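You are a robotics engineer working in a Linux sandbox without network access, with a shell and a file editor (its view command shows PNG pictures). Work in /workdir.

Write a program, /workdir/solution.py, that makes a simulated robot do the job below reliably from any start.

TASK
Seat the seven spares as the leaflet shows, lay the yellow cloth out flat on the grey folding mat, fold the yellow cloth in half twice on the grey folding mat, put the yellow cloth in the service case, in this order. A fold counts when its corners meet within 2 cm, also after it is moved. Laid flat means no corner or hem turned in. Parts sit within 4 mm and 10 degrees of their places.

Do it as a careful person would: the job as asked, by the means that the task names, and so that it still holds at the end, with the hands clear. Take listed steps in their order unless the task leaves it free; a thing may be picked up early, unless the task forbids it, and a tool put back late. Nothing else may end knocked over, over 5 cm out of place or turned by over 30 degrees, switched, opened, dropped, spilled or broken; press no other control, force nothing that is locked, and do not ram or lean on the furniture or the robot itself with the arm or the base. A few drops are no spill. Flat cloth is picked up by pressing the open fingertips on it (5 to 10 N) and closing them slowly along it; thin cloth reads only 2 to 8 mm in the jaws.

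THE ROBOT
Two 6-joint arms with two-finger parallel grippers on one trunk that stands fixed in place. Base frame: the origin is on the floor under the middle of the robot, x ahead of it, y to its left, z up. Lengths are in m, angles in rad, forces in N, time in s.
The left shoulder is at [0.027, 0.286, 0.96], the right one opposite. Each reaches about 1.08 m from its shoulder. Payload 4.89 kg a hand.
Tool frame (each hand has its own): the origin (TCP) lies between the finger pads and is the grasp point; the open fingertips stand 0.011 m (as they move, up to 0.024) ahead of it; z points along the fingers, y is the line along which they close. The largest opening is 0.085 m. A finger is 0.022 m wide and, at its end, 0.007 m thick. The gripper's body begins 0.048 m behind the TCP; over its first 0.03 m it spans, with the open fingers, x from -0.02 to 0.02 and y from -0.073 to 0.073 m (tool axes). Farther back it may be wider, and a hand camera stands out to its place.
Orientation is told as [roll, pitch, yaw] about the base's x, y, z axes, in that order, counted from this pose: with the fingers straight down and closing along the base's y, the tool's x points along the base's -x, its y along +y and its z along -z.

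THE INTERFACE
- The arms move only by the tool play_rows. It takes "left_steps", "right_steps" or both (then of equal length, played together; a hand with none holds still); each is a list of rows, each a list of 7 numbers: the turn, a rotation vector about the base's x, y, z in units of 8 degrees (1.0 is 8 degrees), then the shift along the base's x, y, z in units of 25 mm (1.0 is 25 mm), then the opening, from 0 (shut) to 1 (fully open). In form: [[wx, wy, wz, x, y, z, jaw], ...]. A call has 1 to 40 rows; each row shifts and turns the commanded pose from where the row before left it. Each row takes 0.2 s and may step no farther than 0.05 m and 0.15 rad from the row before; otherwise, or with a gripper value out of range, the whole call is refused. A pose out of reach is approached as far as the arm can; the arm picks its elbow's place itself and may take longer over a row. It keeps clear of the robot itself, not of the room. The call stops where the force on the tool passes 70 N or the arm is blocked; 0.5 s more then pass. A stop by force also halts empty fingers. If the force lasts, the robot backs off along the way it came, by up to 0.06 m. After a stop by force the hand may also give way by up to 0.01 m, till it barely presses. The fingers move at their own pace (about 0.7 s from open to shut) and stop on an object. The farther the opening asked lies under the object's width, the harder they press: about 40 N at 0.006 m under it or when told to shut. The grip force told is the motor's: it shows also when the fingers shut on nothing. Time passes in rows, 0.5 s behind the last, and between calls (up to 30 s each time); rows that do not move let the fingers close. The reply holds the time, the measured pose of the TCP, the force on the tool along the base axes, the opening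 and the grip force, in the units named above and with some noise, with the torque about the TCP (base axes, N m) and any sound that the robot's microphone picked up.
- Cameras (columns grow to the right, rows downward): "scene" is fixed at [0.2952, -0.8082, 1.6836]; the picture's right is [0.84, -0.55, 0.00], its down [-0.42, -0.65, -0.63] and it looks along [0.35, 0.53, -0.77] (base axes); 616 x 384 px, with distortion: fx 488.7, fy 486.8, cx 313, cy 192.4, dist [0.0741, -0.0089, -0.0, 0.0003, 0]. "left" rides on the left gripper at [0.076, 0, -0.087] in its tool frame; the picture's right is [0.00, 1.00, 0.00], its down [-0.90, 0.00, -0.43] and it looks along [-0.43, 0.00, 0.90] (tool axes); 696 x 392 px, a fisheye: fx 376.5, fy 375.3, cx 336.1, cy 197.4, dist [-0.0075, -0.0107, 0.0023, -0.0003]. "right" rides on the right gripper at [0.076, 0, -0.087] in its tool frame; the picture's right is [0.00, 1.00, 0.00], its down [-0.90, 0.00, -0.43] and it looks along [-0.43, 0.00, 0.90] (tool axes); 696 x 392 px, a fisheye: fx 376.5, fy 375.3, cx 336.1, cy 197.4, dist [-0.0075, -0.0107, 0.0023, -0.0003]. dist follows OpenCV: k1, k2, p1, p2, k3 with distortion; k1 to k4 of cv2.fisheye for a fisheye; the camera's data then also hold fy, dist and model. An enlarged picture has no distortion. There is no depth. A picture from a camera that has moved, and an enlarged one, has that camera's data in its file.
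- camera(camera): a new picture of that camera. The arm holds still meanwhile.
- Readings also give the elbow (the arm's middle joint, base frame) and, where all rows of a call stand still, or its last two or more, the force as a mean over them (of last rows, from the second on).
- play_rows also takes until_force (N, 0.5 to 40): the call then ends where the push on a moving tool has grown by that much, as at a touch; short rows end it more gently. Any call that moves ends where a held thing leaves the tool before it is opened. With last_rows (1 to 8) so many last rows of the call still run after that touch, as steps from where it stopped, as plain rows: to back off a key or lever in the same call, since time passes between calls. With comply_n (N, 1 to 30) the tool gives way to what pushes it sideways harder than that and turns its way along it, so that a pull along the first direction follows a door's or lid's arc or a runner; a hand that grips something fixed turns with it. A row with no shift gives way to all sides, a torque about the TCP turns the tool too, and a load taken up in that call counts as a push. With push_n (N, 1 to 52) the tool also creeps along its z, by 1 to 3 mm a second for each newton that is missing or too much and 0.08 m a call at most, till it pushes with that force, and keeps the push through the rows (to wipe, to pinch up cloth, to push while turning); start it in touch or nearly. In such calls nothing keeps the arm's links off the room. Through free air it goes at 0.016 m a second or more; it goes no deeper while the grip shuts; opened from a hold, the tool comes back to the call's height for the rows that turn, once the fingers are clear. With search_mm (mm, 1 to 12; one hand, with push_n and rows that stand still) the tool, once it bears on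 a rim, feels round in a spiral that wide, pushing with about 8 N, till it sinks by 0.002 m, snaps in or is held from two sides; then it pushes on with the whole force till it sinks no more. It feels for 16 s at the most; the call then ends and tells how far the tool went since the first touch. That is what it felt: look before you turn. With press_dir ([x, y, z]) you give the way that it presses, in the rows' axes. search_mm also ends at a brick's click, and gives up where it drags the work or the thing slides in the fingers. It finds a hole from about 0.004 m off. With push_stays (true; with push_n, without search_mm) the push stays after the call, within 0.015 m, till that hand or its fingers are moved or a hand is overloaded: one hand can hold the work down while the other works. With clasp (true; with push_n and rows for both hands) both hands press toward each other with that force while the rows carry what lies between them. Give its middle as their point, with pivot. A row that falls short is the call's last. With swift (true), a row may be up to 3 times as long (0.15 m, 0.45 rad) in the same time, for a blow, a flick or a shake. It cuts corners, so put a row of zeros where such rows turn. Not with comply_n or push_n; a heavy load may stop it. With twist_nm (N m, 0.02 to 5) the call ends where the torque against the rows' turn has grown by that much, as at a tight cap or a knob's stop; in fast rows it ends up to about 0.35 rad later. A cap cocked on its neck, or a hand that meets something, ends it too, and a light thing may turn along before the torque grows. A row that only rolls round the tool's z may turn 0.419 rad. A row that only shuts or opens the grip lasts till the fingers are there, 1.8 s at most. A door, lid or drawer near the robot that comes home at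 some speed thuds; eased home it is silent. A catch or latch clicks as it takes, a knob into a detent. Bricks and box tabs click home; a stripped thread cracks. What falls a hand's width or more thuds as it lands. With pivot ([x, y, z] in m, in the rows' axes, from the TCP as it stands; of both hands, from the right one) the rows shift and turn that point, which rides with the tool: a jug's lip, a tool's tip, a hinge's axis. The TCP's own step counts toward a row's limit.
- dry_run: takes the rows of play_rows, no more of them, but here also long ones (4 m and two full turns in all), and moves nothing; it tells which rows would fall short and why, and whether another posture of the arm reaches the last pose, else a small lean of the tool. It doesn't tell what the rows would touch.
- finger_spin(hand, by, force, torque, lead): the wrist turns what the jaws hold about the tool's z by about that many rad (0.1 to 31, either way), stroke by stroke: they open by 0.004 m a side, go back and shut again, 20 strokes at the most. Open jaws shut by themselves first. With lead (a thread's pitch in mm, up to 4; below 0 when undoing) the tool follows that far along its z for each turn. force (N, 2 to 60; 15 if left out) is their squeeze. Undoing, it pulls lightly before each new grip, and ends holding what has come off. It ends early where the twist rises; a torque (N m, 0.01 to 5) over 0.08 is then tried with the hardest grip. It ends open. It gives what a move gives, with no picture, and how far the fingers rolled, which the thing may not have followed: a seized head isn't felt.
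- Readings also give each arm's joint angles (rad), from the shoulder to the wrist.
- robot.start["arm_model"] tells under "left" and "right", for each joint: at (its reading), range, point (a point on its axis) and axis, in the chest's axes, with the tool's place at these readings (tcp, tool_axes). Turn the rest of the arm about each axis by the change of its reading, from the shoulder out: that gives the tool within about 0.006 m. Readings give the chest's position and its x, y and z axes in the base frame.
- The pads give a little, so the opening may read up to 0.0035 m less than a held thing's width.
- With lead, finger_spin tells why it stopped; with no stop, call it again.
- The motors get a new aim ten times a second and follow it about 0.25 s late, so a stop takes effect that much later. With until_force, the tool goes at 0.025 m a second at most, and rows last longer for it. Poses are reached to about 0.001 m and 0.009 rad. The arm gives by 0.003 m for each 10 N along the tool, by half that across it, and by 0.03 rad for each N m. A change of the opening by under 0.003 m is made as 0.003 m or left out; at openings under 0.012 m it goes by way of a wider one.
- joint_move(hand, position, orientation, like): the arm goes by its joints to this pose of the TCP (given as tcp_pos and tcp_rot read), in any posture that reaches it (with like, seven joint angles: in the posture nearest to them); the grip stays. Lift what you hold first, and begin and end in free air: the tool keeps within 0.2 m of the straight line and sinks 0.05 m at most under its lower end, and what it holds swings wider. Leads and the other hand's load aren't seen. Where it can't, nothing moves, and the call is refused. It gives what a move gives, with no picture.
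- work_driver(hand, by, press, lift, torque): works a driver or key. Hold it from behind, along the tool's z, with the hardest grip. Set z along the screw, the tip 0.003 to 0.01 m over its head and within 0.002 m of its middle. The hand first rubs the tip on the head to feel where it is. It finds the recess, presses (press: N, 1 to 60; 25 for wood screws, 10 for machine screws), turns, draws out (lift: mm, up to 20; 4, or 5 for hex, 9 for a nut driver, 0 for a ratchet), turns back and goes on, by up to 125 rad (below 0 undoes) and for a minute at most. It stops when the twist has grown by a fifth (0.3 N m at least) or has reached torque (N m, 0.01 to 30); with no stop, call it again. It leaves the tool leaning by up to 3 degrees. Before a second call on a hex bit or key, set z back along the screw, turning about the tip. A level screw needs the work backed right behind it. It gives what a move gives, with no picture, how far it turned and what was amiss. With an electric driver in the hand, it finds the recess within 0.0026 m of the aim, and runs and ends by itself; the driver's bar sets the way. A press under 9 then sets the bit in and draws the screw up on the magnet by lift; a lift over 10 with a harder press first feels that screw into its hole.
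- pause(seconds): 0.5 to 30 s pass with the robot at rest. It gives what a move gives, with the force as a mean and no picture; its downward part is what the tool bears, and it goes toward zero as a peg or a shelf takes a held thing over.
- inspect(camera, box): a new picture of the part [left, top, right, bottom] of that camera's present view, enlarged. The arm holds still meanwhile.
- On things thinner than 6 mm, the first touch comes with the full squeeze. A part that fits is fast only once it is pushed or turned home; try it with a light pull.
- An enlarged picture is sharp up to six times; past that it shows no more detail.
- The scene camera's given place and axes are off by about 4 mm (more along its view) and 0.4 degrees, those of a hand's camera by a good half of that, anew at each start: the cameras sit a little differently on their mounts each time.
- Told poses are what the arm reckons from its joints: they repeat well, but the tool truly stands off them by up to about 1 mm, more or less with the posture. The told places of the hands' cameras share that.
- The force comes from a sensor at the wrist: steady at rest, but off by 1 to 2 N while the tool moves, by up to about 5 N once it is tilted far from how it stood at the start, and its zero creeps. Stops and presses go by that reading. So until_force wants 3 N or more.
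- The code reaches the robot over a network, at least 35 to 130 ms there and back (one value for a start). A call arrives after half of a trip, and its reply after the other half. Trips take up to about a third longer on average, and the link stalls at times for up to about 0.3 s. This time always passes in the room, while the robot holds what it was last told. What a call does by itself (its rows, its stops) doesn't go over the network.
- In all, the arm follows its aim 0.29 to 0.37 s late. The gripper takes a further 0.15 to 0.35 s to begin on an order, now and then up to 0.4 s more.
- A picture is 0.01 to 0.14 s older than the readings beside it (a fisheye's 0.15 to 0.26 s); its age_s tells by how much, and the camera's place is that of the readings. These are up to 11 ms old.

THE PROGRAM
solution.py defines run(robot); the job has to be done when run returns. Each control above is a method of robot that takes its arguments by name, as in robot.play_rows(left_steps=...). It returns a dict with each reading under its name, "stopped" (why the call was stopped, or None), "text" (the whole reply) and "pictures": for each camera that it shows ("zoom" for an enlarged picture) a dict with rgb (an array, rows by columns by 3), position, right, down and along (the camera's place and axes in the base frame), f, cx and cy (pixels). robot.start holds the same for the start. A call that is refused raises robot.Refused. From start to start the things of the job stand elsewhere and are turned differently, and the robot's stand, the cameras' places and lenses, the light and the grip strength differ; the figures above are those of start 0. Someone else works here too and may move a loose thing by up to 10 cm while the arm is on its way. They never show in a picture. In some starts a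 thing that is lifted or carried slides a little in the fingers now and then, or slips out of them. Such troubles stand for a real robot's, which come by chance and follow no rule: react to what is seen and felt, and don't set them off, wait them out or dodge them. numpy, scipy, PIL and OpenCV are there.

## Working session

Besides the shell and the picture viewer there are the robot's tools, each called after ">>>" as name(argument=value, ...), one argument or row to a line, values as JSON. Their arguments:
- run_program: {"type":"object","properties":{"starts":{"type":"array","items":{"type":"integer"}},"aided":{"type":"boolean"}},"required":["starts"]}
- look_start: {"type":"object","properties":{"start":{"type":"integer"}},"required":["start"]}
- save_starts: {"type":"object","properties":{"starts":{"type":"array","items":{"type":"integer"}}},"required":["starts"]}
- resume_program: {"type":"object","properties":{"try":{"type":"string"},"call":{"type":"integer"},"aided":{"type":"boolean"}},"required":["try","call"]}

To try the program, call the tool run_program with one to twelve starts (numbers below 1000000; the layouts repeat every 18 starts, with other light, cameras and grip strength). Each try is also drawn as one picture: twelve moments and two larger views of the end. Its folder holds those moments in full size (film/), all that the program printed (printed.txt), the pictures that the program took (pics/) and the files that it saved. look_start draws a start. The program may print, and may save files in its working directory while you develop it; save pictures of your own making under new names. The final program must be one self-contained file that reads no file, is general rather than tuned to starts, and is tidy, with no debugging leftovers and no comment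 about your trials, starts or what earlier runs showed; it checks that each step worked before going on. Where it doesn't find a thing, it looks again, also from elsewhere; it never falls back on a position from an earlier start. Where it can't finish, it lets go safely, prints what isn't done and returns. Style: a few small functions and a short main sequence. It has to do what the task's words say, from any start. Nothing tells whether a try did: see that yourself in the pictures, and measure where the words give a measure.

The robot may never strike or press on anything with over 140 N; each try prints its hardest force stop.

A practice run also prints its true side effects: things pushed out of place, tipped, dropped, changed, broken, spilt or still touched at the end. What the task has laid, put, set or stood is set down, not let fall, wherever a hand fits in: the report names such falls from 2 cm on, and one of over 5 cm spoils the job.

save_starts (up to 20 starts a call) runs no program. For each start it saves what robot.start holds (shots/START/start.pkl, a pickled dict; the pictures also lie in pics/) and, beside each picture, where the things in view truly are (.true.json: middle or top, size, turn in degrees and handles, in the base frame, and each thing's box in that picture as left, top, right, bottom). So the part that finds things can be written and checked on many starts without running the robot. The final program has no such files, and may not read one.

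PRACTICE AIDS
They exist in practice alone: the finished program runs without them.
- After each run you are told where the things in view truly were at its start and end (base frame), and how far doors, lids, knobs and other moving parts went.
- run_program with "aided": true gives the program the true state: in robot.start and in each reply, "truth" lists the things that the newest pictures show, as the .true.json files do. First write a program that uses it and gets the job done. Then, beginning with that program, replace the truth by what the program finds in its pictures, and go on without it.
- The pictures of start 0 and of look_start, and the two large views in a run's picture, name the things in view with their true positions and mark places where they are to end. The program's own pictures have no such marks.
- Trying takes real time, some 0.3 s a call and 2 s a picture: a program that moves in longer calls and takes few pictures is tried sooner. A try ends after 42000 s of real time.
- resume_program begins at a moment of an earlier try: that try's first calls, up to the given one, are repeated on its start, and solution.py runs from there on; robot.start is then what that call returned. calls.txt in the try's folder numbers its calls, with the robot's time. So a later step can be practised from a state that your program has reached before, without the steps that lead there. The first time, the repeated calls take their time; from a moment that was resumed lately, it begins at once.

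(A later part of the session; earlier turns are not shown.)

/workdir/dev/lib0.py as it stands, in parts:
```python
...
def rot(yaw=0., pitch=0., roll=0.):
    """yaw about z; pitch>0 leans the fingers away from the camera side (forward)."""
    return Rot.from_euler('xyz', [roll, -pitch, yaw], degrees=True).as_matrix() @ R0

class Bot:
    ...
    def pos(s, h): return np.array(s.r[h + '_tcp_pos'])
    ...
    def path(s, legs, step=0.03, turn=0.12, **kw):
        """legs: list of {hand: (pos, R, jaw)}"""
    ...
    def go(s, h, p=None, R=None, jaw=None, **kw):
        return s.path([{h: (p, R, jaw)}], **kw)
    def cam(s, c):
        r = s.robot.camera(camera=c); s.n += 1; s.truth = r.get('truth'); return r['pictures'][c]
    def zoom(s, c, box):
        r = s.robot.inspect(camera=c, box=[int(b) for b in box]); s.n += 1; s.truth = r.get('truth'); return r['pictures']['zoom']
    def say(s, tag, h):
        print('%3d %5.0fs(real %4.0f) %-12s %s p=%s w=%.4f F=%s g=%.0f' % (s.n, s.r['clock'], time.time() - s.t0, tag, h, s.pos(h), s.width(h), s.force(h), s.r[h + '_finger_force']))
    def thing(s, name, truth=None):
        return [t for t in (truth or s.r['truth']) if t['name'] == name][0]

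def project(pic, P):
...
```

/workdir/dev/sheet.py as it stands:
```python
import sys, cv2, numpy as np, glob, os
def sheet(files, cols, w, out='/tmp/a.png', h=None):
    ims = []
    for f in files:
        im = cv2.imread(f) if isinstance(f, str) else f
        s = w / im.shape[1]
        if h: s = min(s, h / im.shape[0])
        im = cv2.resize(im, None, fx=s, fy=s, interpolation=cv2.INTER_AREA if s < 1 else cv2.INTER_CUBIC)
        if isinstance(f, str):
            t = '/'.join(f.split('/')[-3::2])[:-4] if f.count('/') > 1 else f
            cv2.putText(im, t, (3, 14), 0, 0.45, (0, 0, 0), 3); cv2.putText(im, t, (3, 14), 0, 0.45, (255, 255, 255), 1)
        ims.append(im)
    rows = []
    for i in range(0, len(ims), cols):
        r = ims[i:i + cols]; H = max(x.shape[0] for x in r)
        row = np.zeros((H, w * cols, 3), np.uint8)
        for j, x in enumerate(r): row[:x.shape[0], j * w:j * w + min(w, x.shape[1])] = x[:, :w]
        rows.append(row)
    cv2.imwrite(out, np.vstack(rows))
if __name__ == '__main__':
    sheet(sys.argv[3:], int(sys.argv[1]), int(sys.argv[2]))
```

View /tmp/a.png

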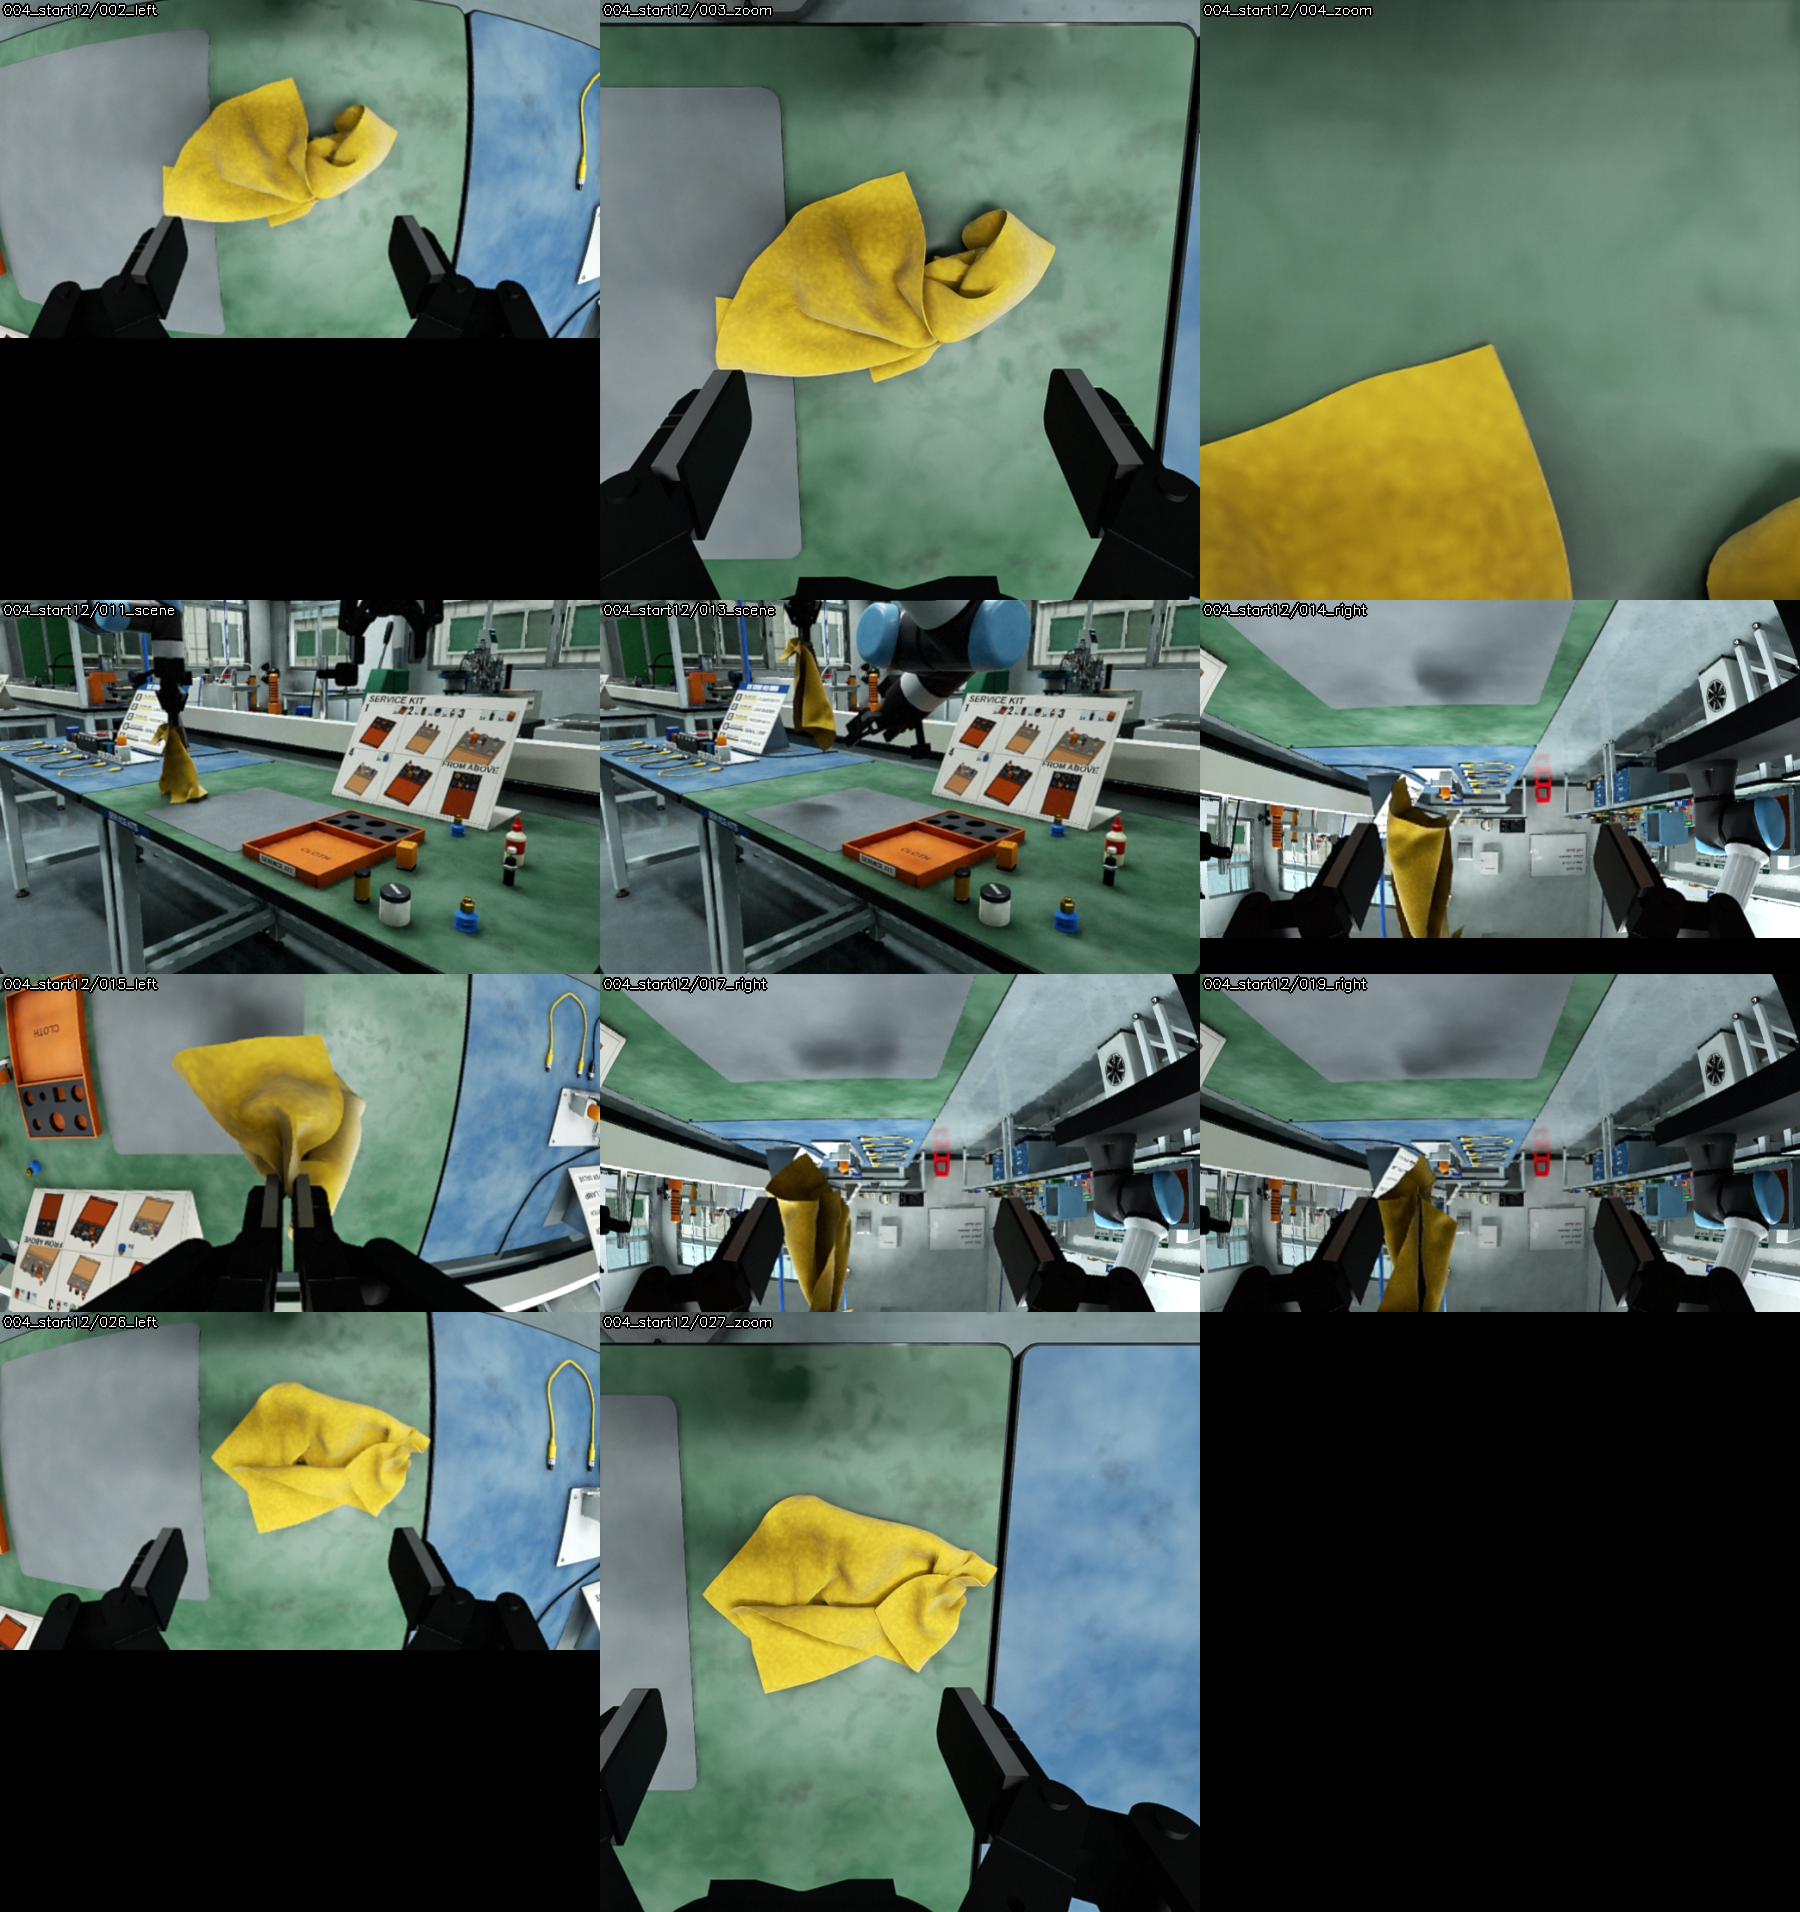

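```bash
cd /workdir; cat > dev/vis0.py <<'EOF'

PX = 0.001
class Top:
    """A picture redrawn on a level plane; rows run along +x, columns along +y."""
    def __init__(s, pic, mid, half=0.3, z=0.742, px=PX):
        s.px = px; s.o = np.array(mid[:2]) - half; n = int(2 * half / px); s.z = z
        X, Y = np.meshgrid(s.o[0] + np.arange(n) * px, s.o[1] + np.arange(n) * px, indexing='ij')
        uv = project(pic, np.dstack([X, Y, np.full_like(X, z)])).astype(np.float32)
        s.rgb = cv2.remap(pic['rgb'], uv[..., 0], uv[..., 1], cv2.INTER_LINEAR)
    def xy(s, cr): return s.o + np.asarray(cr, float)[..., ::-1] * s.px
    def cr(s, xy): return ((np.asarray(xy)[..., :2] - s.o) / s.px)[..., ::-1]

def yellow(rgb):
    f = cv2.GaussianBlur(rgb.astype(np.float32), (0, 0), 0.8); r, g, b = f[..., 0], f[..., 1], f[..., 2]
    return ((np.minimum(r, g) - b > 0.22 * (r + 10)) & (r > 0.92 * g) & (g > 0.68 * r) & (r > 25)).astype(np.uint8)

def outline(top):
    m = cv2.morphologyEx(yellow(top.rgb), cv2.MORPH_CLOSE, np.ones((3, 3), np.uint8))
    cs, _ = cv2.findContours(m, cv2.RETR_EXTERNAL, cv2.CHAIN_APPROX_NONE)
    c = max(cs, key=cv2.contourArea)[:, 0]
    P = top.xy(c)
    d = np.r_[0, np.cumsum(np.linalg.norm(np.diff(np.vstack([P, P[:1]]), axis=0), axis=1))]
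    t = np.arange(0, d[-1], 0.001)
    P = np.stack([np.interp(t, d, np.r_[P[:, k], P[0, k]]) for k in (0, 1)], 1)
    area = 0.5 * np.sum(P[:, 0] * np.roll(P[:, 1], -1) - P[:, 1] * np.roll(P[:, 0], -1))
    return (P if area > 0 else P[::-1]), abs(area)

def tips(P, k=12):
    a = P - np.roll(P, k, 0); b = np.roll(P, -k, 0) - P
    turn = np.degrees(np.arctan2(a[:, 0] * b[:, 1] - a[:, 1] * b[:, 0], (a * b).sum(1)))
    out = []
    for i in range(len(P)):
        if turn[i] > 40 and turn[i] >= turn[np.arange(i - k, i + k + 1) % len(P)].max():
            if out and i - out[-1]['i'] < k: continue
            u = -a[i] / np.linalg.norm(a[i]); v = b[i] / np.linalg.norm(b[i])
            out.append(dict(i=i, p=P[i], angle=180 - turn[i], inward=(u + v) / np.linalg.norm(u + v), u=u, v=v))
    return out

BASE = {'left': np.array([0.06, 0.42]), 'right': np.array([0.06, -0.42])}
def tip_ahead(w):
    return float(np.interp(w, [0, 0.02, 0.04, 0.06, 0.085], [0.0245, 0.024, 0.022, 0.0185, 0.011]))

def survey(b, h, at, height=0.40, tag=''):
    b.go(h, [at[0] - 0.05, at[1], 0.74 + height], rot(0, 0), 1, step=0.045)
    pic = b.zoom(h, [336 - 200, 0, 336 + 200, 392])
    top = Top(pic, at, 0.32)
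    P, area = outline(top)
    tr = b.thing('yellow cloth', b.truth)
    pickle.dump((pic, tr), open('sv_%03d_%s.pkl' % (b.n, tag), 'wb'))
    im = top.rgb[..., ::-1].copy()
    T = tips(P)
    for t in T: cv2.circle(im, tuple(top.cr(t['p']).astype(int)), 9, (255, 0, 0), 1); cv2.putText(im, '%d' % t['angle'], tuple(top.cr(t['p'] - 0.025 * t['inward']).astype(int)), 0, 0.4, (255, 255, 255))
    for j, c in enumerate(tr['own_corners']): cv2.putText(im, str(j), tuple(top.cr(c).astype(int) + [-4, 4]), 0, 0.45, (0, 0, 255), 2)
    cv2.imwrite('sv_%03d_%s.png' % (b.n, tag), im)
    print('   survey', tag, 'area %.4f' % area, tr['lies_open'], tr['own_corners'])
    return P, area, T, tr

def pinch(b, h, p, yaw, w=0.03, z=0.742):
    R = rot(yaw)
    b.go(h, [p[0], p[1], z + 0.08], R, w / 0.085, step=0.045)
    b.go(h, [p[0], p[1], z + tip_ahead(w) + 0.004], step=0.02)
    b.go(h, [p[0], p[1], z + tip_ahead(w) - 0.008], until_force=4, step=0.003); b.say('touch', h)
    b.path([{h: (None, None, 0), 'n': 6, 'slow': True}], push_n=7); b.say('shut', h)

def wrap(a, m=360.): return (a + m / 2) % m - m / 2
EOF
cat > dev/e2.py <<'EOF'
def run(robot):
    b = Bot(robot)
    cl = b.thing('yellow cloth'); mat = np.array(b.thing('grey folding mat')['top'])
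    b.go('right', [0.45, -0.4, 1.1])
    P, area, T, tr = survey(b, 'left', cl['centre'], tag='heap')
    C = np.array(tr['own_corners'])
    t = min(T, key=lambda t: np.linalg.norm(C - np.r_[t['p'], 0.742], axis=1).min() + abs(t['angle'] - 90) * 1e-4)
    print('pick', t, np.linalg.norm(C - np.r_[t['p'], 0.742], axis=1))
    yaw = wrap(np.degrees(np.arctan2(t['inward'][1], t['inward'][0])), 180)
    p = t['p'] + 0.018 * t['inward']
    pinch(b, 'left', p, yaw)
    b.go('left', [p[0], p[1], 0.80]); b.cam('left')
    for k, yw in enumerate((0, 90, -90)):
        y0 = mat[1] - 0.05
        b.path([{'left': ([mat[0] - 0.02, y0 + 0.2, 1.19], rot(yw)), 'right': ([mat[0] - 0.1, mat[1] - 0.3, 1.15], rot(0))}, {'left': ([mat[0] - 0.02, y0, 1.17],)}], step=0.04); b.say('hang', 'left')
        print(b.thing('yellow cloth')['own_corners'])
        b.cam('left')
        b.path([{'left': ([mat[0] - 0.02, y0, 1.14],)}, {'left': ([mat[0] - 0.02, y0 + 0.40, 0.80],)}, {'left': ([mat[0] - 0.02, y0 + 0.45, 0.79],)}], step=0.03)
        survey(b, 'right', [mat[0] - 0.06, mat[1] + 0.05], tag='laid')
        b.go('right', [mat[0] - 0.1, mat[1] - 0.3, 1.15], step=0.045)
    b.go('left', jaw=0.5)
    b.say('end', 'left')
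EOF
cat dev/lib0.py dev/vis0.py dev/e2.py > solution.py
```

```text
(no output)
```

>>> run_program(
  starts=[0,2,5,12],
  aided=true,
)

```text
start 0: the program ran to its end; ended at 76 s after 28 calls; force stops 0; side effects: none; picture: runs/005_start0/film.png
truly, at the start (base frame, m): oil bottle middle [0.934, -0.503, 0.782], turned -118.0 degrees; grease pot middle [0.675, -0.454, 0.762], turned -106.0 degrees; filter cartridge middle [0.686, -0.575, 0.764], turned 101.0 degrees; spare relay middle [0.744, -0.593, 0.762], turned -172.0 degrees; shock absorber middle [0.751, -0.52, 0.77], turned -180.0 degrees; suction cup middle [0.637, -0.559, 0.761], turned 163.0 degrees; suction cup middle [0.776, -0.453, 0.761], turned 144.0 degrees; yellow cloth middle [0.683, 0.315, 0.757], its own corners [[0.713, 0.378, 0.741], [0.668, 0.319, 0.741], [0.639, 0.185, 0.741], [0.685, 0.328, 0.776]], 21% lying open; grey folding mat top [0.688, -0.007, 0.742], turned -90.0 degrees; case top [0.611, -0.3, 0.744], turned -90.0 degrees
truly, at the end (base frame, m): oil bottle middle [0.934, -0.503, 0.782], turned -118.0 degrees; grease pot middle [0.675, -0.454, 0.762], turned -106.0 degrees; filter cartridge middle [0.686, -0.575, 0.764], turned 101.0 degrees; spare relay middle [0.744, -0.593, 0.762], turned -172.0 degrees; shock absorber middle [0.751, -0.52, 0.77], turned -180.0 degrees; suction cup middle [0.637, -0.559, 0.761], turned 163.0 degrees; suction cup middle [0.776, -0.453, 0.761], turned 144.0 degrees; yellow cloth middle [0.666, 0.252, 0.751], its own corners [[0.63, 0.084, 0.743], [0.642, 0.155, 0.748], [0.683, 0.416, 0.741], [0.68, 0.237, 0.741]], 32% lying open; grey folding mat top [0.688, -0.007, 0.742], turned -90.0 degrees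; case top [0.611, -0.3, 0.744], turned -90.0 degrees; yellow plug middle [0.662, 0.664, 0.747], turned -90.0 degrees; service case middle [0.67, -0.3, 0.752], turned -90.0 degrees
   survey heap area 0.0164 0.21 [[0.713, 0.378, 0.741], [0.668, 0.319, 0.741], [0.639, 0.185, 0.741], [0.685, 0.328, 0.776]]
pick {'i': 53, 'p': array([0.63855635, 0.18944365]), 'angle': np.float64(89.69943164824794), 'inward': array([0.79193077, 0.61061089]), 'u': array([0.13081337, 0.99140701]), 'v': array([ 0.9920796 , -0.12561077])} [0.20272236 0.13286375 0.00457634 0.15003624]
  stopped: stopped in row 4 (left hand): the force on the tool changed by as much as was asked; the commanded pose now lies on the row's line, as far along as the tool got
  6    10s(real   11) touch        left p=[0.6535 0.2007 0.7661] w=0.0305 F=[-0.1 -0.2  1.7] g=0
  7    22s(real   64) shut         left p=[0.6535 0.2008 0.7664] w=0.0036 F=[ 0.1 -1.3  6.5] g=14
 10    28s(real   82) hang         left p=[ 0.6677 -0.057   1.1708] w=0.0036 F=[ 0.3 -0.1 -0.6] g=13
[[0.638, -0.116, 0.852], [0.718, -0.069, 0.905], [0.647, -0.058, 1.154], [0.644, -0.013, 0.992]]
   survey laid area 0.0314 0.44 [[0.65, 0.105, 0.747], [0.728, 0.186, 0.765], [0.648, 0.393, 0.773], [0.606, 0.272, 0.741]]
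 16    42s(real  127) hang         left p=[ 0.6668 -0.0559  1.1698] w=0.0031 F=[ 0.3  0.1 -0.1] g=13
[[0.723, -0.09, 0.853], [0.66, -0.041, 0.899], [0.667, -0.075, 1.154], [0.613, -0.077, 0.991]]
   survey laid area 0.0205 0.32 [[0.694, 0.124, 0.747], [0.661, 0.196, 0.743], [0.668, 0.373, 0.774], [0.601, 0.266, 0.751]]
 22    62s(real  190) hang         left p=[ 0.6685 -0.0548  1.1696] w=0.0031 F=[ 0.2  0.1 -0.7] g=12
[[0.642, -0.031, 0.848], [0.666, -0.093, 0.903], [0.67, -0.032, 1.153], [0.689, -0.025, 0.986]]
   survey laid area 0.0217 0.3 [[0.63, 0.084, 0.743], [0.642, 0.155, 0.748], [0.669, 0.415, 0.773], [0.68, 0.237, 0.741]]
 28    76s(real  237) end          left p=[0.6675 0.3918 0.7902] w=0.0423 F=[ 0.5 -0.1 -0.3] g=0

start 2: the program ran to its end; ended at 60 s after 28 calls; force stops 0; side effects: none; picture: runs/005_start2/film.png
truly, at the start (base frame, m): oil bottle middle [0.721, -0.407, 0.782], turned 119.0 degrees; grease pot middle [0.813, -0.306, 0.762], turned 61.0 degrees; filter cartridge middle [0.666, -0.454, 0.764], turned -89.0 degrees; spare relay middle [0.462, -0.425, 0.762], turned 104.0 degrees; shock absorber middle [0.487, -0.337, 0.77], turned 34.0 degrees; suction cup middle [0.615, -0.368, 0.761], turned 58.0 degrees; suction cup middle [0.552, -0.362, 0.761], turned -19.0 degrees; yellow cloth middle [0.602, 0.429, 0.756], its own corners [[0.614, 0.514, 0.741], [0.58, 0.437, 0.741], [0.576, 0.295, 0.743], [0.517, 0.454, 0.744]], 29% lying open; grey folding mat top [0.638, 0.143, 0.742], turned -90.0 degrees; case top [0.561, -0.15, 0.744], turned -90.0 degrees; service case middle [0.62, -0.15, 0.752], turned -90.0 degrees
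truly, at the end (base frame, m): oil bottle middle [0.721, -0.407, 0.782], turned 119.0 degrees; grease pot middle [0.813, -0.306, 0.762], turned 61.0 degrees; filter cartridge middle [0.666, -0.454, 0.764], turned -89.0 degrees; spare relay middle [0.462, -0.425, 0.762], turned 104.0 degrees; shock absorber middle [0.487, -0.337, 0.77], turned 34.0 degrees; suction cup middle [0.615, -0.368, 0.761], turned 58.0 degrees; suction cup middle [0.552, -0.362, 0.761], turned -19.0 degrees; yellow cloth middle [0.627, 0.389, 0.751], its own corners [[0.639, 0.228, 0.743], [0.672, 0.27, 0.752], [0.622, 0.489, 0.741], [0.572, 0.416, 0.741]], 34% lying open; grey folding mat top [0.638, 0.143, 0.742], turned -90.0 degrees; case top [0.561, -0.15, 0.744], turned -90.0 degrees; yellow plug middle [0.612, 0.814, 0.747], turned -90.0 degrees; service case middle [0.62, -0.15, 0.752], turned -90.0 degrees
   survey heap area 0.0233 0.29 [[0.614, 0.514, 0.741], [0.58, 0.437, 0.741], [0.576, 0.295, 0.743], [0.517, 0.454, 0.744]]
pick {'i': 183, 'p': array([0.57776093, 0.29623907]), 'angle': np.float64(94.92092774950954), 'inward': array([0.80872571, 0.58818597]), 'u': array([0.1133966, 0.9935498]), 'v': array([ 0.98016035, -0.19820616])} [0.220758   0.14078229 0.00237406 0.16906922]
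  stopped: stopped in row 3 (left hand): the force on the tool changed by as much as was asked; the commanded pose now lies on the row's line, as far along as the tool got
  6     9s(real   10) touch        left p=[0.5932 0.3071 0.7681] w=0.0299 F=[1.  0.1 2.2] g=0
  7    11s(real   17) shut         left p=[0.5938 0.3065 0.769 ] w=0.0017 F=[ 0.4 -1.6  7.2] g=38
 10    16s(real   32) hang         left p=[0.6173 0.092  1.1699] w=0.0017 F=[0.7 0.  0.4] g=37
[[0.634, 0.125, 0.835], [0.698, 0.055, 0.887], [0.583, 0.104, 1.086], [0.62, 0.055, 0.99]]
   survey laid area 0.0335 0.46 [[0.591, 0.257, 0.743], [0.724, 0.295, 0.764], [0.562, 0.501, 0.743], [0.652, 0.398, 0.743]]
 16    31s(real   75) hang         left p=[0.618  0.0928 1.1706] w=0.0017 F=[ 0.6 -0.3  0. ] g=38
[[0.611, 0.049, 0.835], [0.623, 0.129, 0.876], [0.624, 0.05, 1.09], [0.654, 0.11, 0.991]]
   survey laid area 0.0232 0.35 [[0.597, 0.248, 0.747], [0.608, 0.32, 0.743], [0.669, 0.493, 0.782], [0.69, 0.421, 0.741]]
 22    49s(real  131) hang         left p=[0.618  0.0942 1.1697] w=0.0017 F=[1.  0.5 0.1] g=38
[[0.658, 0.057, 0.835], [0.636, 0.008, 0.886], [0.605, 0.119, 1.076], [0.591, 0.037, 0.996]]
   survey laid area 0.0258 0.33 [[0.639, 0.228, 0.743], [0.672, 0.27, 0.75], [0.623, 0.487, 0.741], [0.572, 0.417, 0.741]]
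 28    60s(real  164) end          left p=[0.618  0.5429 0.79  ] w=0.0428 F=[ 0.9 -0.8  0.4] g=0

start 5: the program ran to its end; ended at 62 s after 28 calls; force stops 0; side effects: none; picture: runs/005_start5/film.png
truly, at the start (base frame, m): oil bottle middle [0.745, -0.353, 0.782], turned -79.0 degrees; grease pot middle [0.556, -0.467, 0.762], turned -44.0 degrees; filter cartridge middle [0.623, -0.359, 0.764], turned -164.0 degrees; spare relay middle [0.72, -0.419, 0.762], turned -159.0 degrees; shock absorber middle [0.656, -0.448, 0.77], turned -2.0 degrees; suction cup middle [0.812, -0.382, 0.761], turned -62.0 degrees; suction cup middle [0.687, -0.347, 0.761], turned 118.0 degrees; yellow cloth middle [0.692, 0.316, 0.759], its own corners [[0.726, 0.387, 0.741], [0.675, 0.313, 0.742], [0.617, 0.207, 0.743], [0.639, 0.377, 0.745]], 27% lying open; grey folding mat top [0.688, 0.093, 0.742], turned -90.0 degrees; case top [0.611, -0.2, 0.744], turned -90.0 degrees; service case middle [0.67, -0.2, 0.752], turned -90.0 degrees; leaflet middle [0.985, -0.148, 0.873], turned -90.0 degrees
truly, at the end (base frame, m): oil bottle middle [0.745, -0.353, 0.782], turned -79.0 degrees; grease pot middle [0.556, -0.467, 0.762], turned -44.0 degrees; filter cartridge middle [0.623, -0.359, 0.764], turned -164.0 degrees; spare relay middle [0.72, -0.419, 0.762], turned -159.0 degrees; shock absorber middle [0.656, -0.448, 0.77], turned -2.0 degrees; suction cup middle [0.812, -0.382, 0.761], turned -62.0 degrees; suction cup middle [0.687, -0.347, 0.761], turned 118.0 degrees; yellow cloth middle [0.666, 0.339, 0.752], its own corners [[0.64, 0.174, 0.743], [0.72, 0.226, 0.761], [0.624, 0.442, 0.743], [0.668, 0.373, 0.741]], 34% lying open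; grey folding mat top [0.688, 0.093, 0.742], turned -90.0 degrees; case top [0.611, -0.2, 0.744], turned -90.0 degrees; yellow plug middle [0.662, 0.764, 0.747], turned -90.0 degrees; service case middle [0.67, -0.2, 0.752], turned -90.0 degrees
   survey heap area 0.0220 0.27 [[0.726, 0.387, 0.741], [0.675, 0.313, 0.742], [0.617, 0.207, 0.743], [0.639, 0.377, 0.745]]
pick {'i': 45, 'p': array([0.619     , 0.20804163]), 'angle': np.float64(100.67835371389756), 'inward': array([0.97418211, 0.22576364]), 'u': array([0.44796251, 0.89405234]), 'v': array([ 0.79556454, -0.60586885])} [0.20850923 0.11896327 0.00246678 0.17016442]
  stopped: stopped in row 3 (left hand): the force on the tool changed by as much as was asked; the commanded pose now lies on the row's line, as far along as the tool got
  6     9s(real   10) touch        left p=[0.6366 0.2127 0.7679] w=0.0299 F=[-0.7  0.2  1.6] g=0
  7    11s(real   19) shut         left p=[0.6367 0.2132 0.7682] w=0.0020 F=[-1.2  2.7  7.4] g=41
 10    16s(real   36) hang         left p=[0.667  0.0426 1.1703] w=0.0020 F=[-0.7  0.2  0.2] g=41
[[0.697, 0.007, 0.851], [0.68, 0.055, 0.9], [0.678, 0.011, 1.077], [0.683, -0.026, 1.005]]
   survey laid area 0.0265 0.38 [[0.678, 0.215, 0.743], [0.707, 0.291, 0.741], [0.663, 0.421, 0.742], [0.609, 0.378, 0.741]]
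 16    31s(real   82) hang         left p=[0.6681 0.0438 1.171 ] w=0.0020 F=[-0.8  0.   0. ] g=41
[[0.697, 0.051, 0.85], [0.628, 0.045, 0.901], [0.717, 0.065, 1.084], [0.699, 0.036, 0.994]]
   survey laid area 0.0240 0.39 [[0.685, 0.229, 0.743], [0.591, 0.281, 0.748], [0.728, 0.514, 0.741], [0.713, 0.372, 0.747]]
 22    49s(real  143) hang         left p=[0.6673 0.0415 1.1691] w=0.0020 F=[-0.8 -0.4 -0.4] g=41
[[0.657, -0.053, 0.857], [0.705, 0.003, 0.899], [0.638, 0.04, 1.076], [0.629, -0.008, 0.993]]
   survey laid area 0.0250 0.33 [[0.64, 0.174, 0.743], [0.721, 0.226, 0.761], [0.623, 0.442, 0.744], [0.668, 0.373, 0.741]]
 28    62s(real  186) end          left p=[0.668  0.4926 0.7894] w=0.0428 F=[-0.8  0.9 -0.1] g=0

start 12: the program ran to its end; ended at 66 s after 28 calls; force stops 0; side effects: none; picture: runs/005_start12/film.png
truly, at the start (base frame, m): oil bottle middle [0.884, -0.511, 0.782], turned -78.0 degrees; grease pot middle [0.577, -0.48, 0.762], turned -122.0 degrees; filter cartridge middle [0.588, -0.416, 0.764], turned -89.0 degrees; spare relay middle [0.734, -0.395, 0.762], turned 105.0 degrees; shock absorber middle [0.796, -0.54, 0.77], turned -61.0 degrees; suction cup middle [0.629, -0.555, 0.761], turned 43.0 degrees; suction cup middle [0.948, -0.373, 0.761], turned 165.0 degrees; yellow cloth middle [0.7, 0.299, 0.758], its own corners [[0.691, 0.383, 0.741], [0.677, 0.3, 0.742], [0.701, 0.168, 0.743], [0.615, 0.303, 0.745]], 29% lying open; grey folding mat top [0.738, 0.043, 0.742], turned -90.0 degrees; case top [0.661, -0.25, 0.744], turned -90.0 degrees; service case middle [0.72, -0.25, 0.752], turned -90.0 degrees
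truly, at the end (base frame, m): oil bottle middle [0.884, -0.511, 0.782], turned -78.0 degrees; grease pot middle [0.577, -0.48, 0.762], turned -122.0 degrees; filter cartridge middle [0.588, -0.416, 0.764], turned -89.0 degrees; spare relay middle [0.734, -0.395, 0.762], turned 105.0 degrees; shock absorber middle [0.796, -0.54, 0.77], turned -61.0 degrees; suction cup middle [0.629, -0.555, 0.761], turned 43.0 degrees; suction cup middle [0.948, -0.373, 0.761], turned 165.0 degrees; yellow cloth middle [0.724, 0.295, 0.752], its own corners [[0.749, 0.146, 0.743], [0.742, 0.173, 0.764], [0.713, 0.359, 0.75], [0.676, 0.343, 0.741]], 31% lying open; grey folding mat top [0.738, 0.043, 0.742], turned -90.0 degrees; case top [0.661, -0.25, 0.744], turned -90.0 degrees; yellow plug middle [0.712, 0.714, 0.747], turned -90.0 degrees; service case middle [0.72, -0.25, 0.752], turned -90.0 degrees
   survey heap area 0.0220 0.29 [[0.691, 0.383, 0.741], [0.677, 0.3, 0.742], [0.701, 0.168, 0.743], [0.615, 0.303, 0.745]]
pick {'i': 172, 'p': array([0.70595332, 0.16704668]), 'angle': np.float64(94.93177594054542), 'inward': array([0.7396885 , 0.67294942]), 'u': array([0.00417131, 0.9999913 ]), 'v': array([ 0.9959305, -0.0901246])} [0.21647272 0.13606939 0.00514239 0.16359954]
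  stopped: stopped in row 3 (left hand): the force on the tool changed by as much as was asked; the commanded pose now lies on the row's line, as far along as the tool got
  6     9s(real   10) touch        left p=[0.7197 0.1791 0.7688] w=0.0299 F=[-0.3  0.4  1.8] g=0
  7    16s(real   36) shut         left p=[0.72   0.1796 0.769 ] w=0.0036 F=[-0.2  2.   7.1] g=4
 10    22s(real   56) hang         left p=[ 0.7169 -0.0071  1.1701] w=0.0014 F=[0.1 0.5 0.2] g=38
[[0.673, -0.054, 0.843], [0.779, -0.024, 0.88], [0.674, -0.015, 1.09], [0.675, -0.032, 0.99]]
   survey laid area 0.0343 0.47 [[0.643, 0.159, 0.743], [0.834, 0.208, 0.765], [0.662, 0.409, 0.741], [0.667, 0.299, 0.759]]
 16    36s(real   98) hang         left p=[ 0.7185 -0.006   1.171 ] w=0.0014 F=[ 0.1  0.9 -0.1] g=38
[[0.701, -0.035, 0.833], [0.71, 0.024, 0.875], [0.733, -0.049, 1.098], [0.699, -0.041, 0.988]]
   survey laid area 0.0220 0.35 [[0.686, 0.153, 0.745], [0.711, 0.212, 0.745], [0.791, 0.417, 0.771], [0.693, 0.293, 0.751]]
 22    55s(real  155) hang         left p=[ 0.7175 -0.0056  1.1691] w=0.0014 F=[0.1 0.5 0. ] g=39
[[0.769, -0.028, 0.831], [0.734, -0.09, 0.88], [0.709, -0.018, 1.061], [0.73, 0.031, 0.984]]
   survey laid area 0.0223 0.31 [[0.749, 0.145, 0.743], [0.742, 0.172, 0.764], [0.713, 0.359, 0.75], [0.676, 0.342, 0.741]]
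 28    66s(real  188) end          left p=[0.7184 0.4424 0.7901] w=0.0425 F=[-0.3  0.3  0.4] g=0
```

```bash
cd /workdir; ls runs/*
```

```text
runs/002_start12:
calls.txt
film
film.png
pics
printed.txt
solution.py

runs/003_start12:
calls.txt
film
film.png
pics
printed.txt
solution.py

runs/004_start12:
calls.txt
film
film.png
pics
printed.txt
solution.py

runs/005_start0:
calls.txt
film
film.png
pics
printed.txt
solution.py
sv_003_heap.pkl
sv_003_heap.png
sv_014_laid.pkl
sv_014_laid.png
sv_020_laid.pkl
sv_020_laid.png
sv_026_laid.pkl
sv_026_laid.png

runs/005_start12:
calls.txt
film
film.png
pics
printed.txt
solution.py
sv_003_heap.pkl
sv_003_heap.png
sv_014_laid.pkl
sv_014_laid.png
sv_020_laid.pkl
sv_020_laid.png
sv_026_laid.pkl
sv_026_laid.png

runs/005_start2:
calls.txt
film
film.png
pics
printed.txt
solution.py
sv_003_heap.pkl
sv_003_heap.png
sv_014_laid.pkl
sv_014_laid.png
sv_020_laid.pkl
sv_020_laid.png
sv_026_laid.pkl
sv_026_laid.png

runs/005_start5:
calls.txt
film
film.png
pics
printed.txt
solution.py
sv_003_heap.pkl
sv_003_heap.png
sv_014_laid.pkl
sv_014_laid.png
sv_020_laid.pkl
sv_020_laid.png
sv_026_laid.pkl
sv_026_laid.png
```

```bash
cd /workdir; python3 dev/sheet.py 4 480 runs/005_start{0,2,5,12}/sv*.png
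```

```text
(no output)
```

View /tmp/a.png

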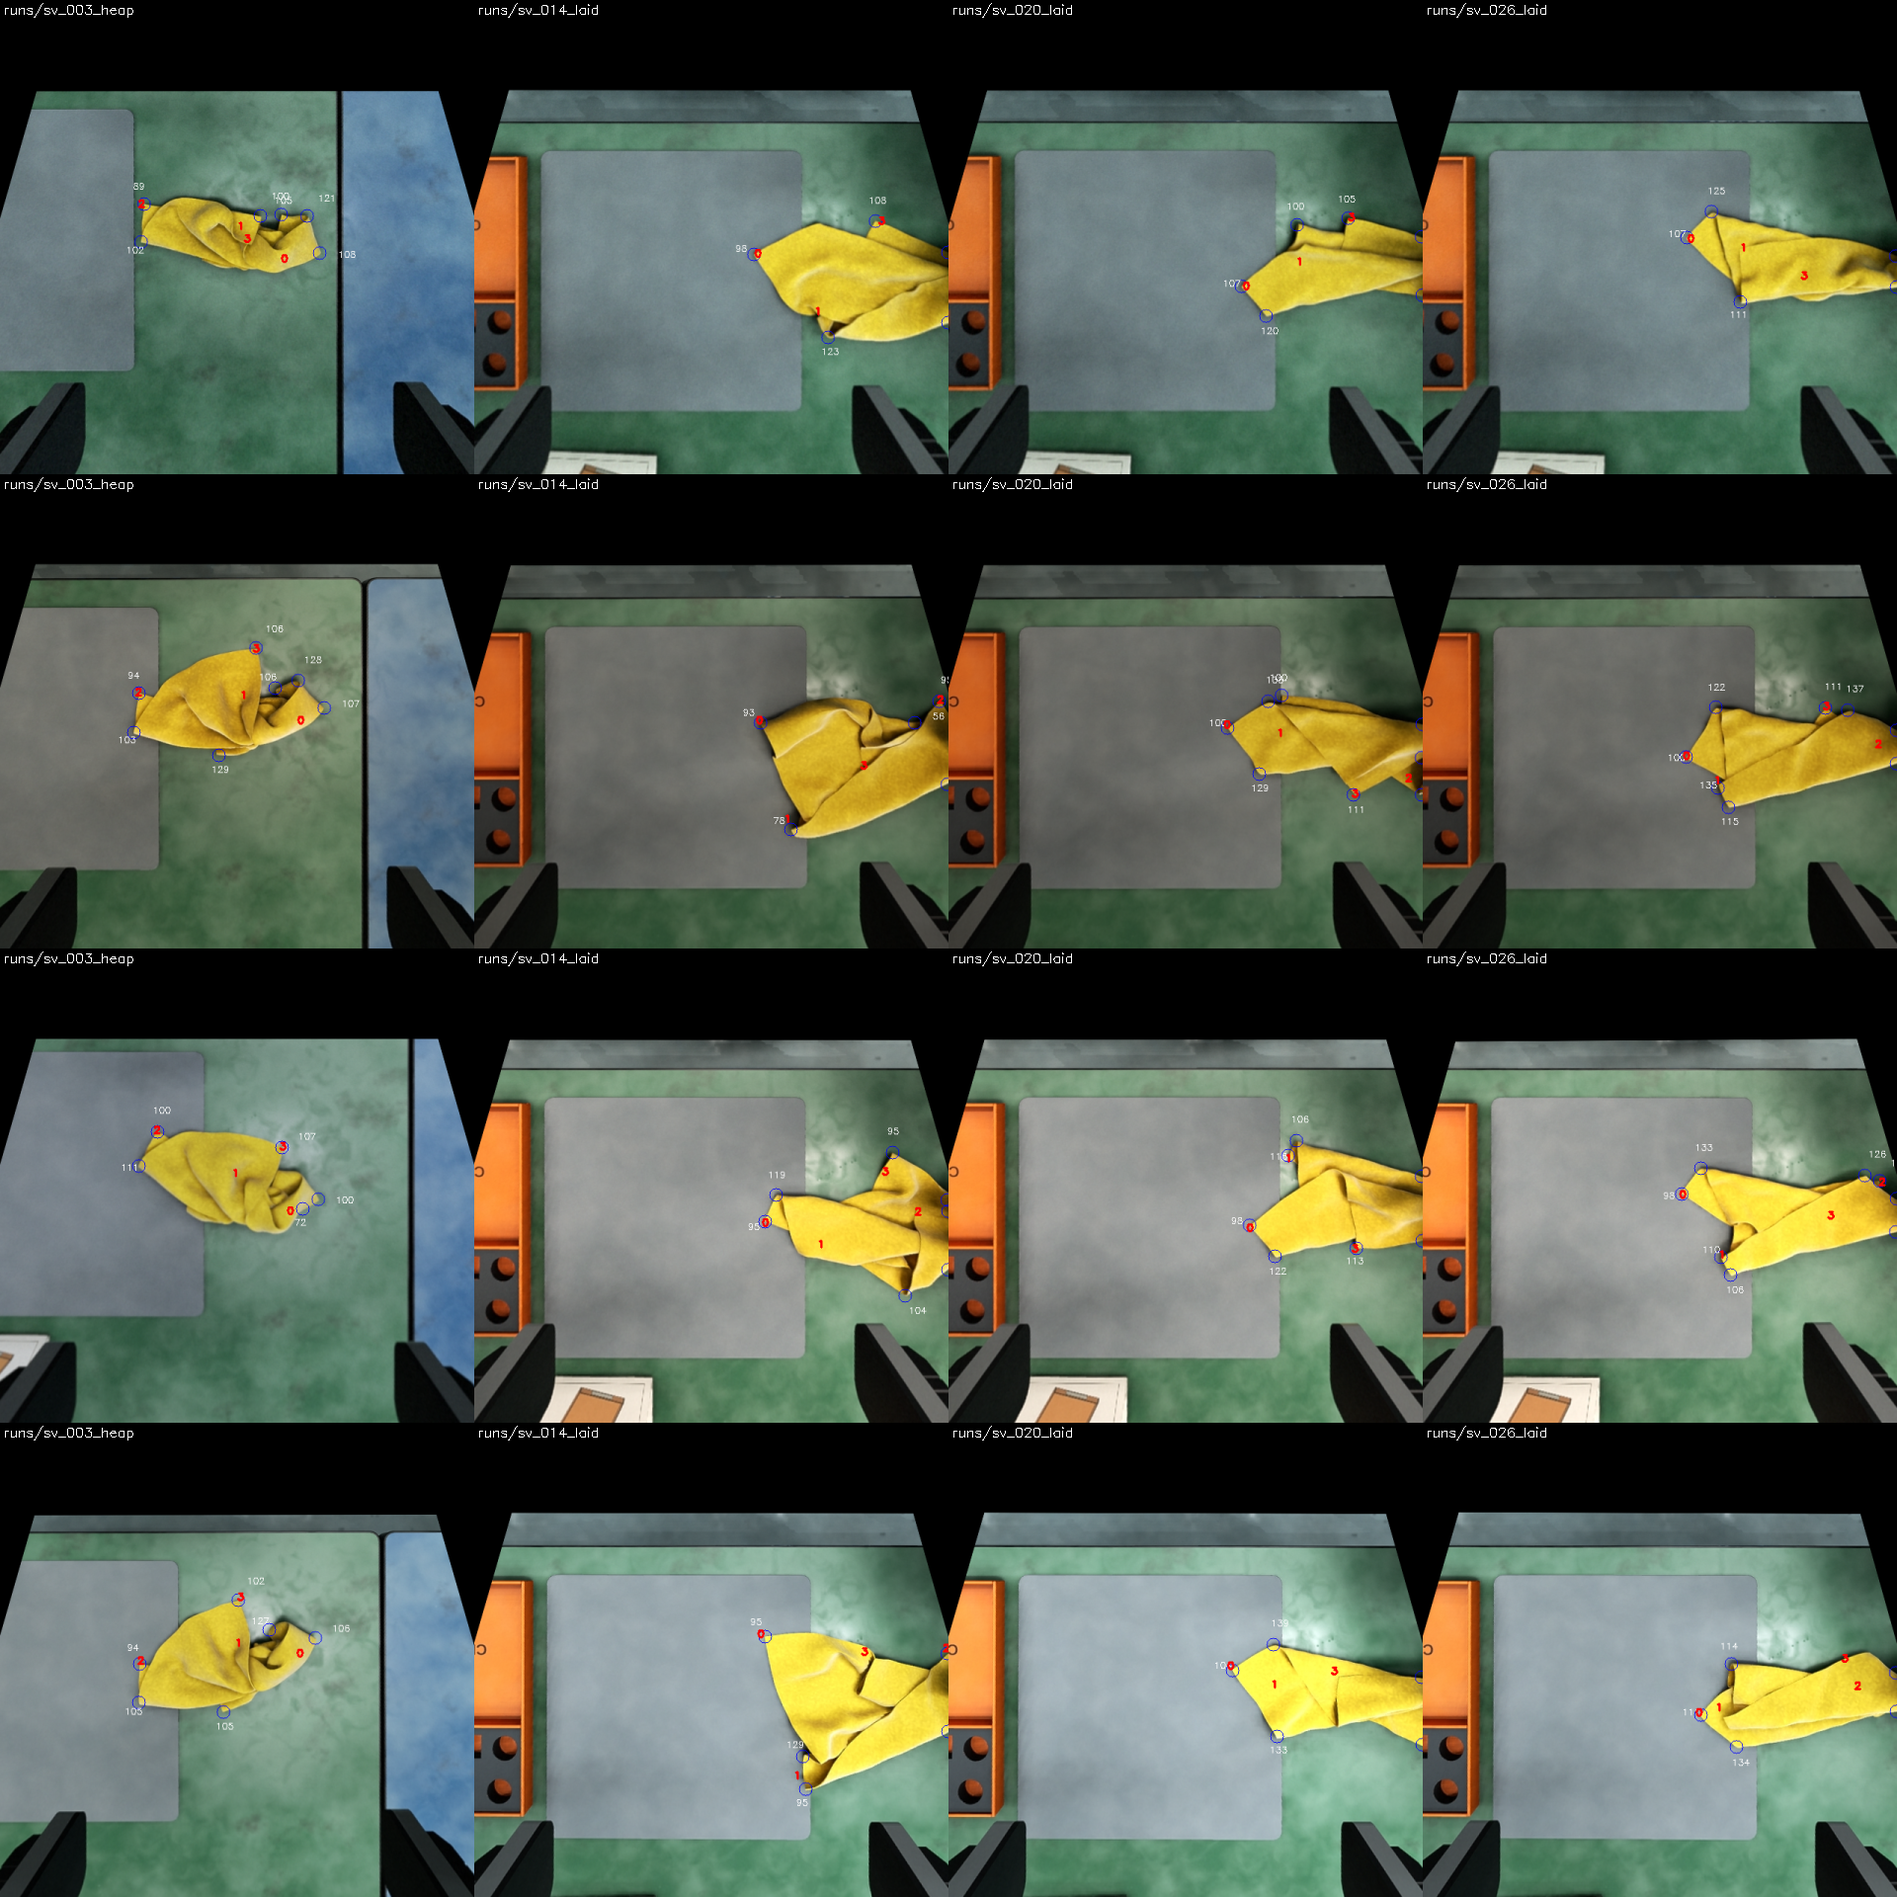

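```bash
cd /workdir; cat >> dev/vis0.py <<'EOF'

def stretch_of(h, p, R):
    """Distance from the shoulder to the first wrist joint."""
    z = R[:, 2]; W = np.asarray(p) - 0.2421 * z - np.r_[BASE[h], 0.96]
    d = np.hypot(*W[:2]); a = np.arctan2(W[1], W[0]) + (1 if h == 'left' else -1) * np.arcsin(0.134 / d)
    e = np.array([np.cos(a), np.sin(a), 0.]); n = np.array([-e[1], e[0], 0.])
    z5 = np.cross(z, n); z5 /= np.linalg.norm(z5)
    if z5 @ e < 0: z5 = -z5
    V = W - 0.1 * z5
    return np.hypot(V @ e, V[2])

def reach(h, p, yaw, pitch=0.):
    for d in range(0, 50, 2):
        for s in (1, -1):
            R = rot(yaw, pitch + s * d)
            if stretch_of(h, p, R) < 0.80: return R
    return rot(yaw, pitch)

def pinch(b, h, p, yaw, w=0.03, z=0.742, pitch=0., press=0.0012, high=0.06):
    R = reach(h, [p[0], p[1], z + high], yaw, pitch); ax = R[:, 2]
    low = 0.011 * abs(R[2, 0])
    at = np.r_[p[:2], z + low] - ax * tip_ahead(w) - R[:, 0] * 0.011 * np.clip(-R[2, 0] * 10, -1, 1) * 0
    b.path([{h: (at + [0, 0, high], R, w / 0.085)}, {h: (at + [0, 0, 0.006],), 'step': 0.025}], step=0.045)
    b.go(h, at - [0, 0, 0.008], until_force=4, step=0.004); b.say('touch', h)
    q = b.pos(h) - [0, 0, press]
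    b.path([{h: (q,)}, {h: (None, None, 0.014 / 0.085), 'n': 3, 'slow': True}, {h: (None, None, 0)}]); b.say('shut', h)

def lay_one(b, mat, L, yaw, x, ytip):
    top = 0.742 + 0.024 + L
    p1 = np.array([x, ytip - 0.02, top + 0.02])
    b.path([{'left': ([b.pos('left')[0], b.pos('left')[1], 0.86],)}, {'left': (p1, reach('left', p1, yaw))}], step=0.04); b.say('hang', 'left')
    print(b.thing('yellow cloth')['own_corners'])
    p2 = np.array([x, ytip + 0.0, top - 0.03]); p3 = np.array([x, ytip + L - 0.03, 0.80]); p4 = np.array([x, ytip + L + 0.0, 0.78])
    b.path([{'left': (p, reach('left', p, yaw))} for p in (p2, p3, p4)], step=0.03)
EOF
cat > dev/e3.py <<'EOF'
def ang(v): return np.degrees(np.arctan2(v[1], v[0]))
def run(robot):
    b = Bot(robot)
    cl = b.thing('yellow cloth'); mat = np.array(b.thing('grey folding mat')['top'])
    park = np.array([mat[0] - 0.1, mat[1] - 0.45, 1.12])
    b.go('right', park, step=0.045)
    P, area, T, tr = survey(b, 'left', cl['centre'], tag='heap')
    t = min(T, key=lambda t: t['p'][1])
    pinch(b, 'left', t['p'] + 0.02 * t['inward'], wrap(ang(t['inward']), 180))
    x = mat[0] - 0.04
    lay_one(b, mat, 0.33, 0, x, mat[1] - 0.05)
    b.path([{'left': (None, None, 0.6)}, {'left': (b.pos('left') + [0, 0, 0.08],)}])
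    P, area, T, tr = survey(b, 'left', [x, mat[1] + 0.08], tag='first')
    t = min(T, key=lambda t: t['p'][1])
    y0 = wrap(ang(t['inward']) + 90, 180) - 90 if 0 else -(180 - ang(t['inward']))
    y0 = ang(t['inward']) - 180
    pinch(b, 'left', t['p'] + 0.02 * t['inward'], y0)
    b.go('left', b.pos('left') + [0, 0, 0.03]); b.cam('left')
    for yw in (90, -90, 0, 45):
        lay_one(b, mat, 0.40, yw, x, mat[1] - 0.13)
        P, area, T, tr = survey(b, 'right', [x - 0.02, mat[1] + 0.0], tag='laid%d' % yw)
        A = b.pos('left')[:2]; C = np.array(tr['own_corners'])
        print('   tips', [(round(np.linalg.norm(t['p'] - A), 3), int(t['angle']), round(np.linalg.norm(C[:, :2] - t['p'], axis=1).min(), 3)) for t in T])
        b.go('right', park, step=0.045)
    b.say('end', 'left')
EOF
cat dev/lib0.py dev/vis0.py dev/e3.py > solution.py
```

```text
(no output)
```

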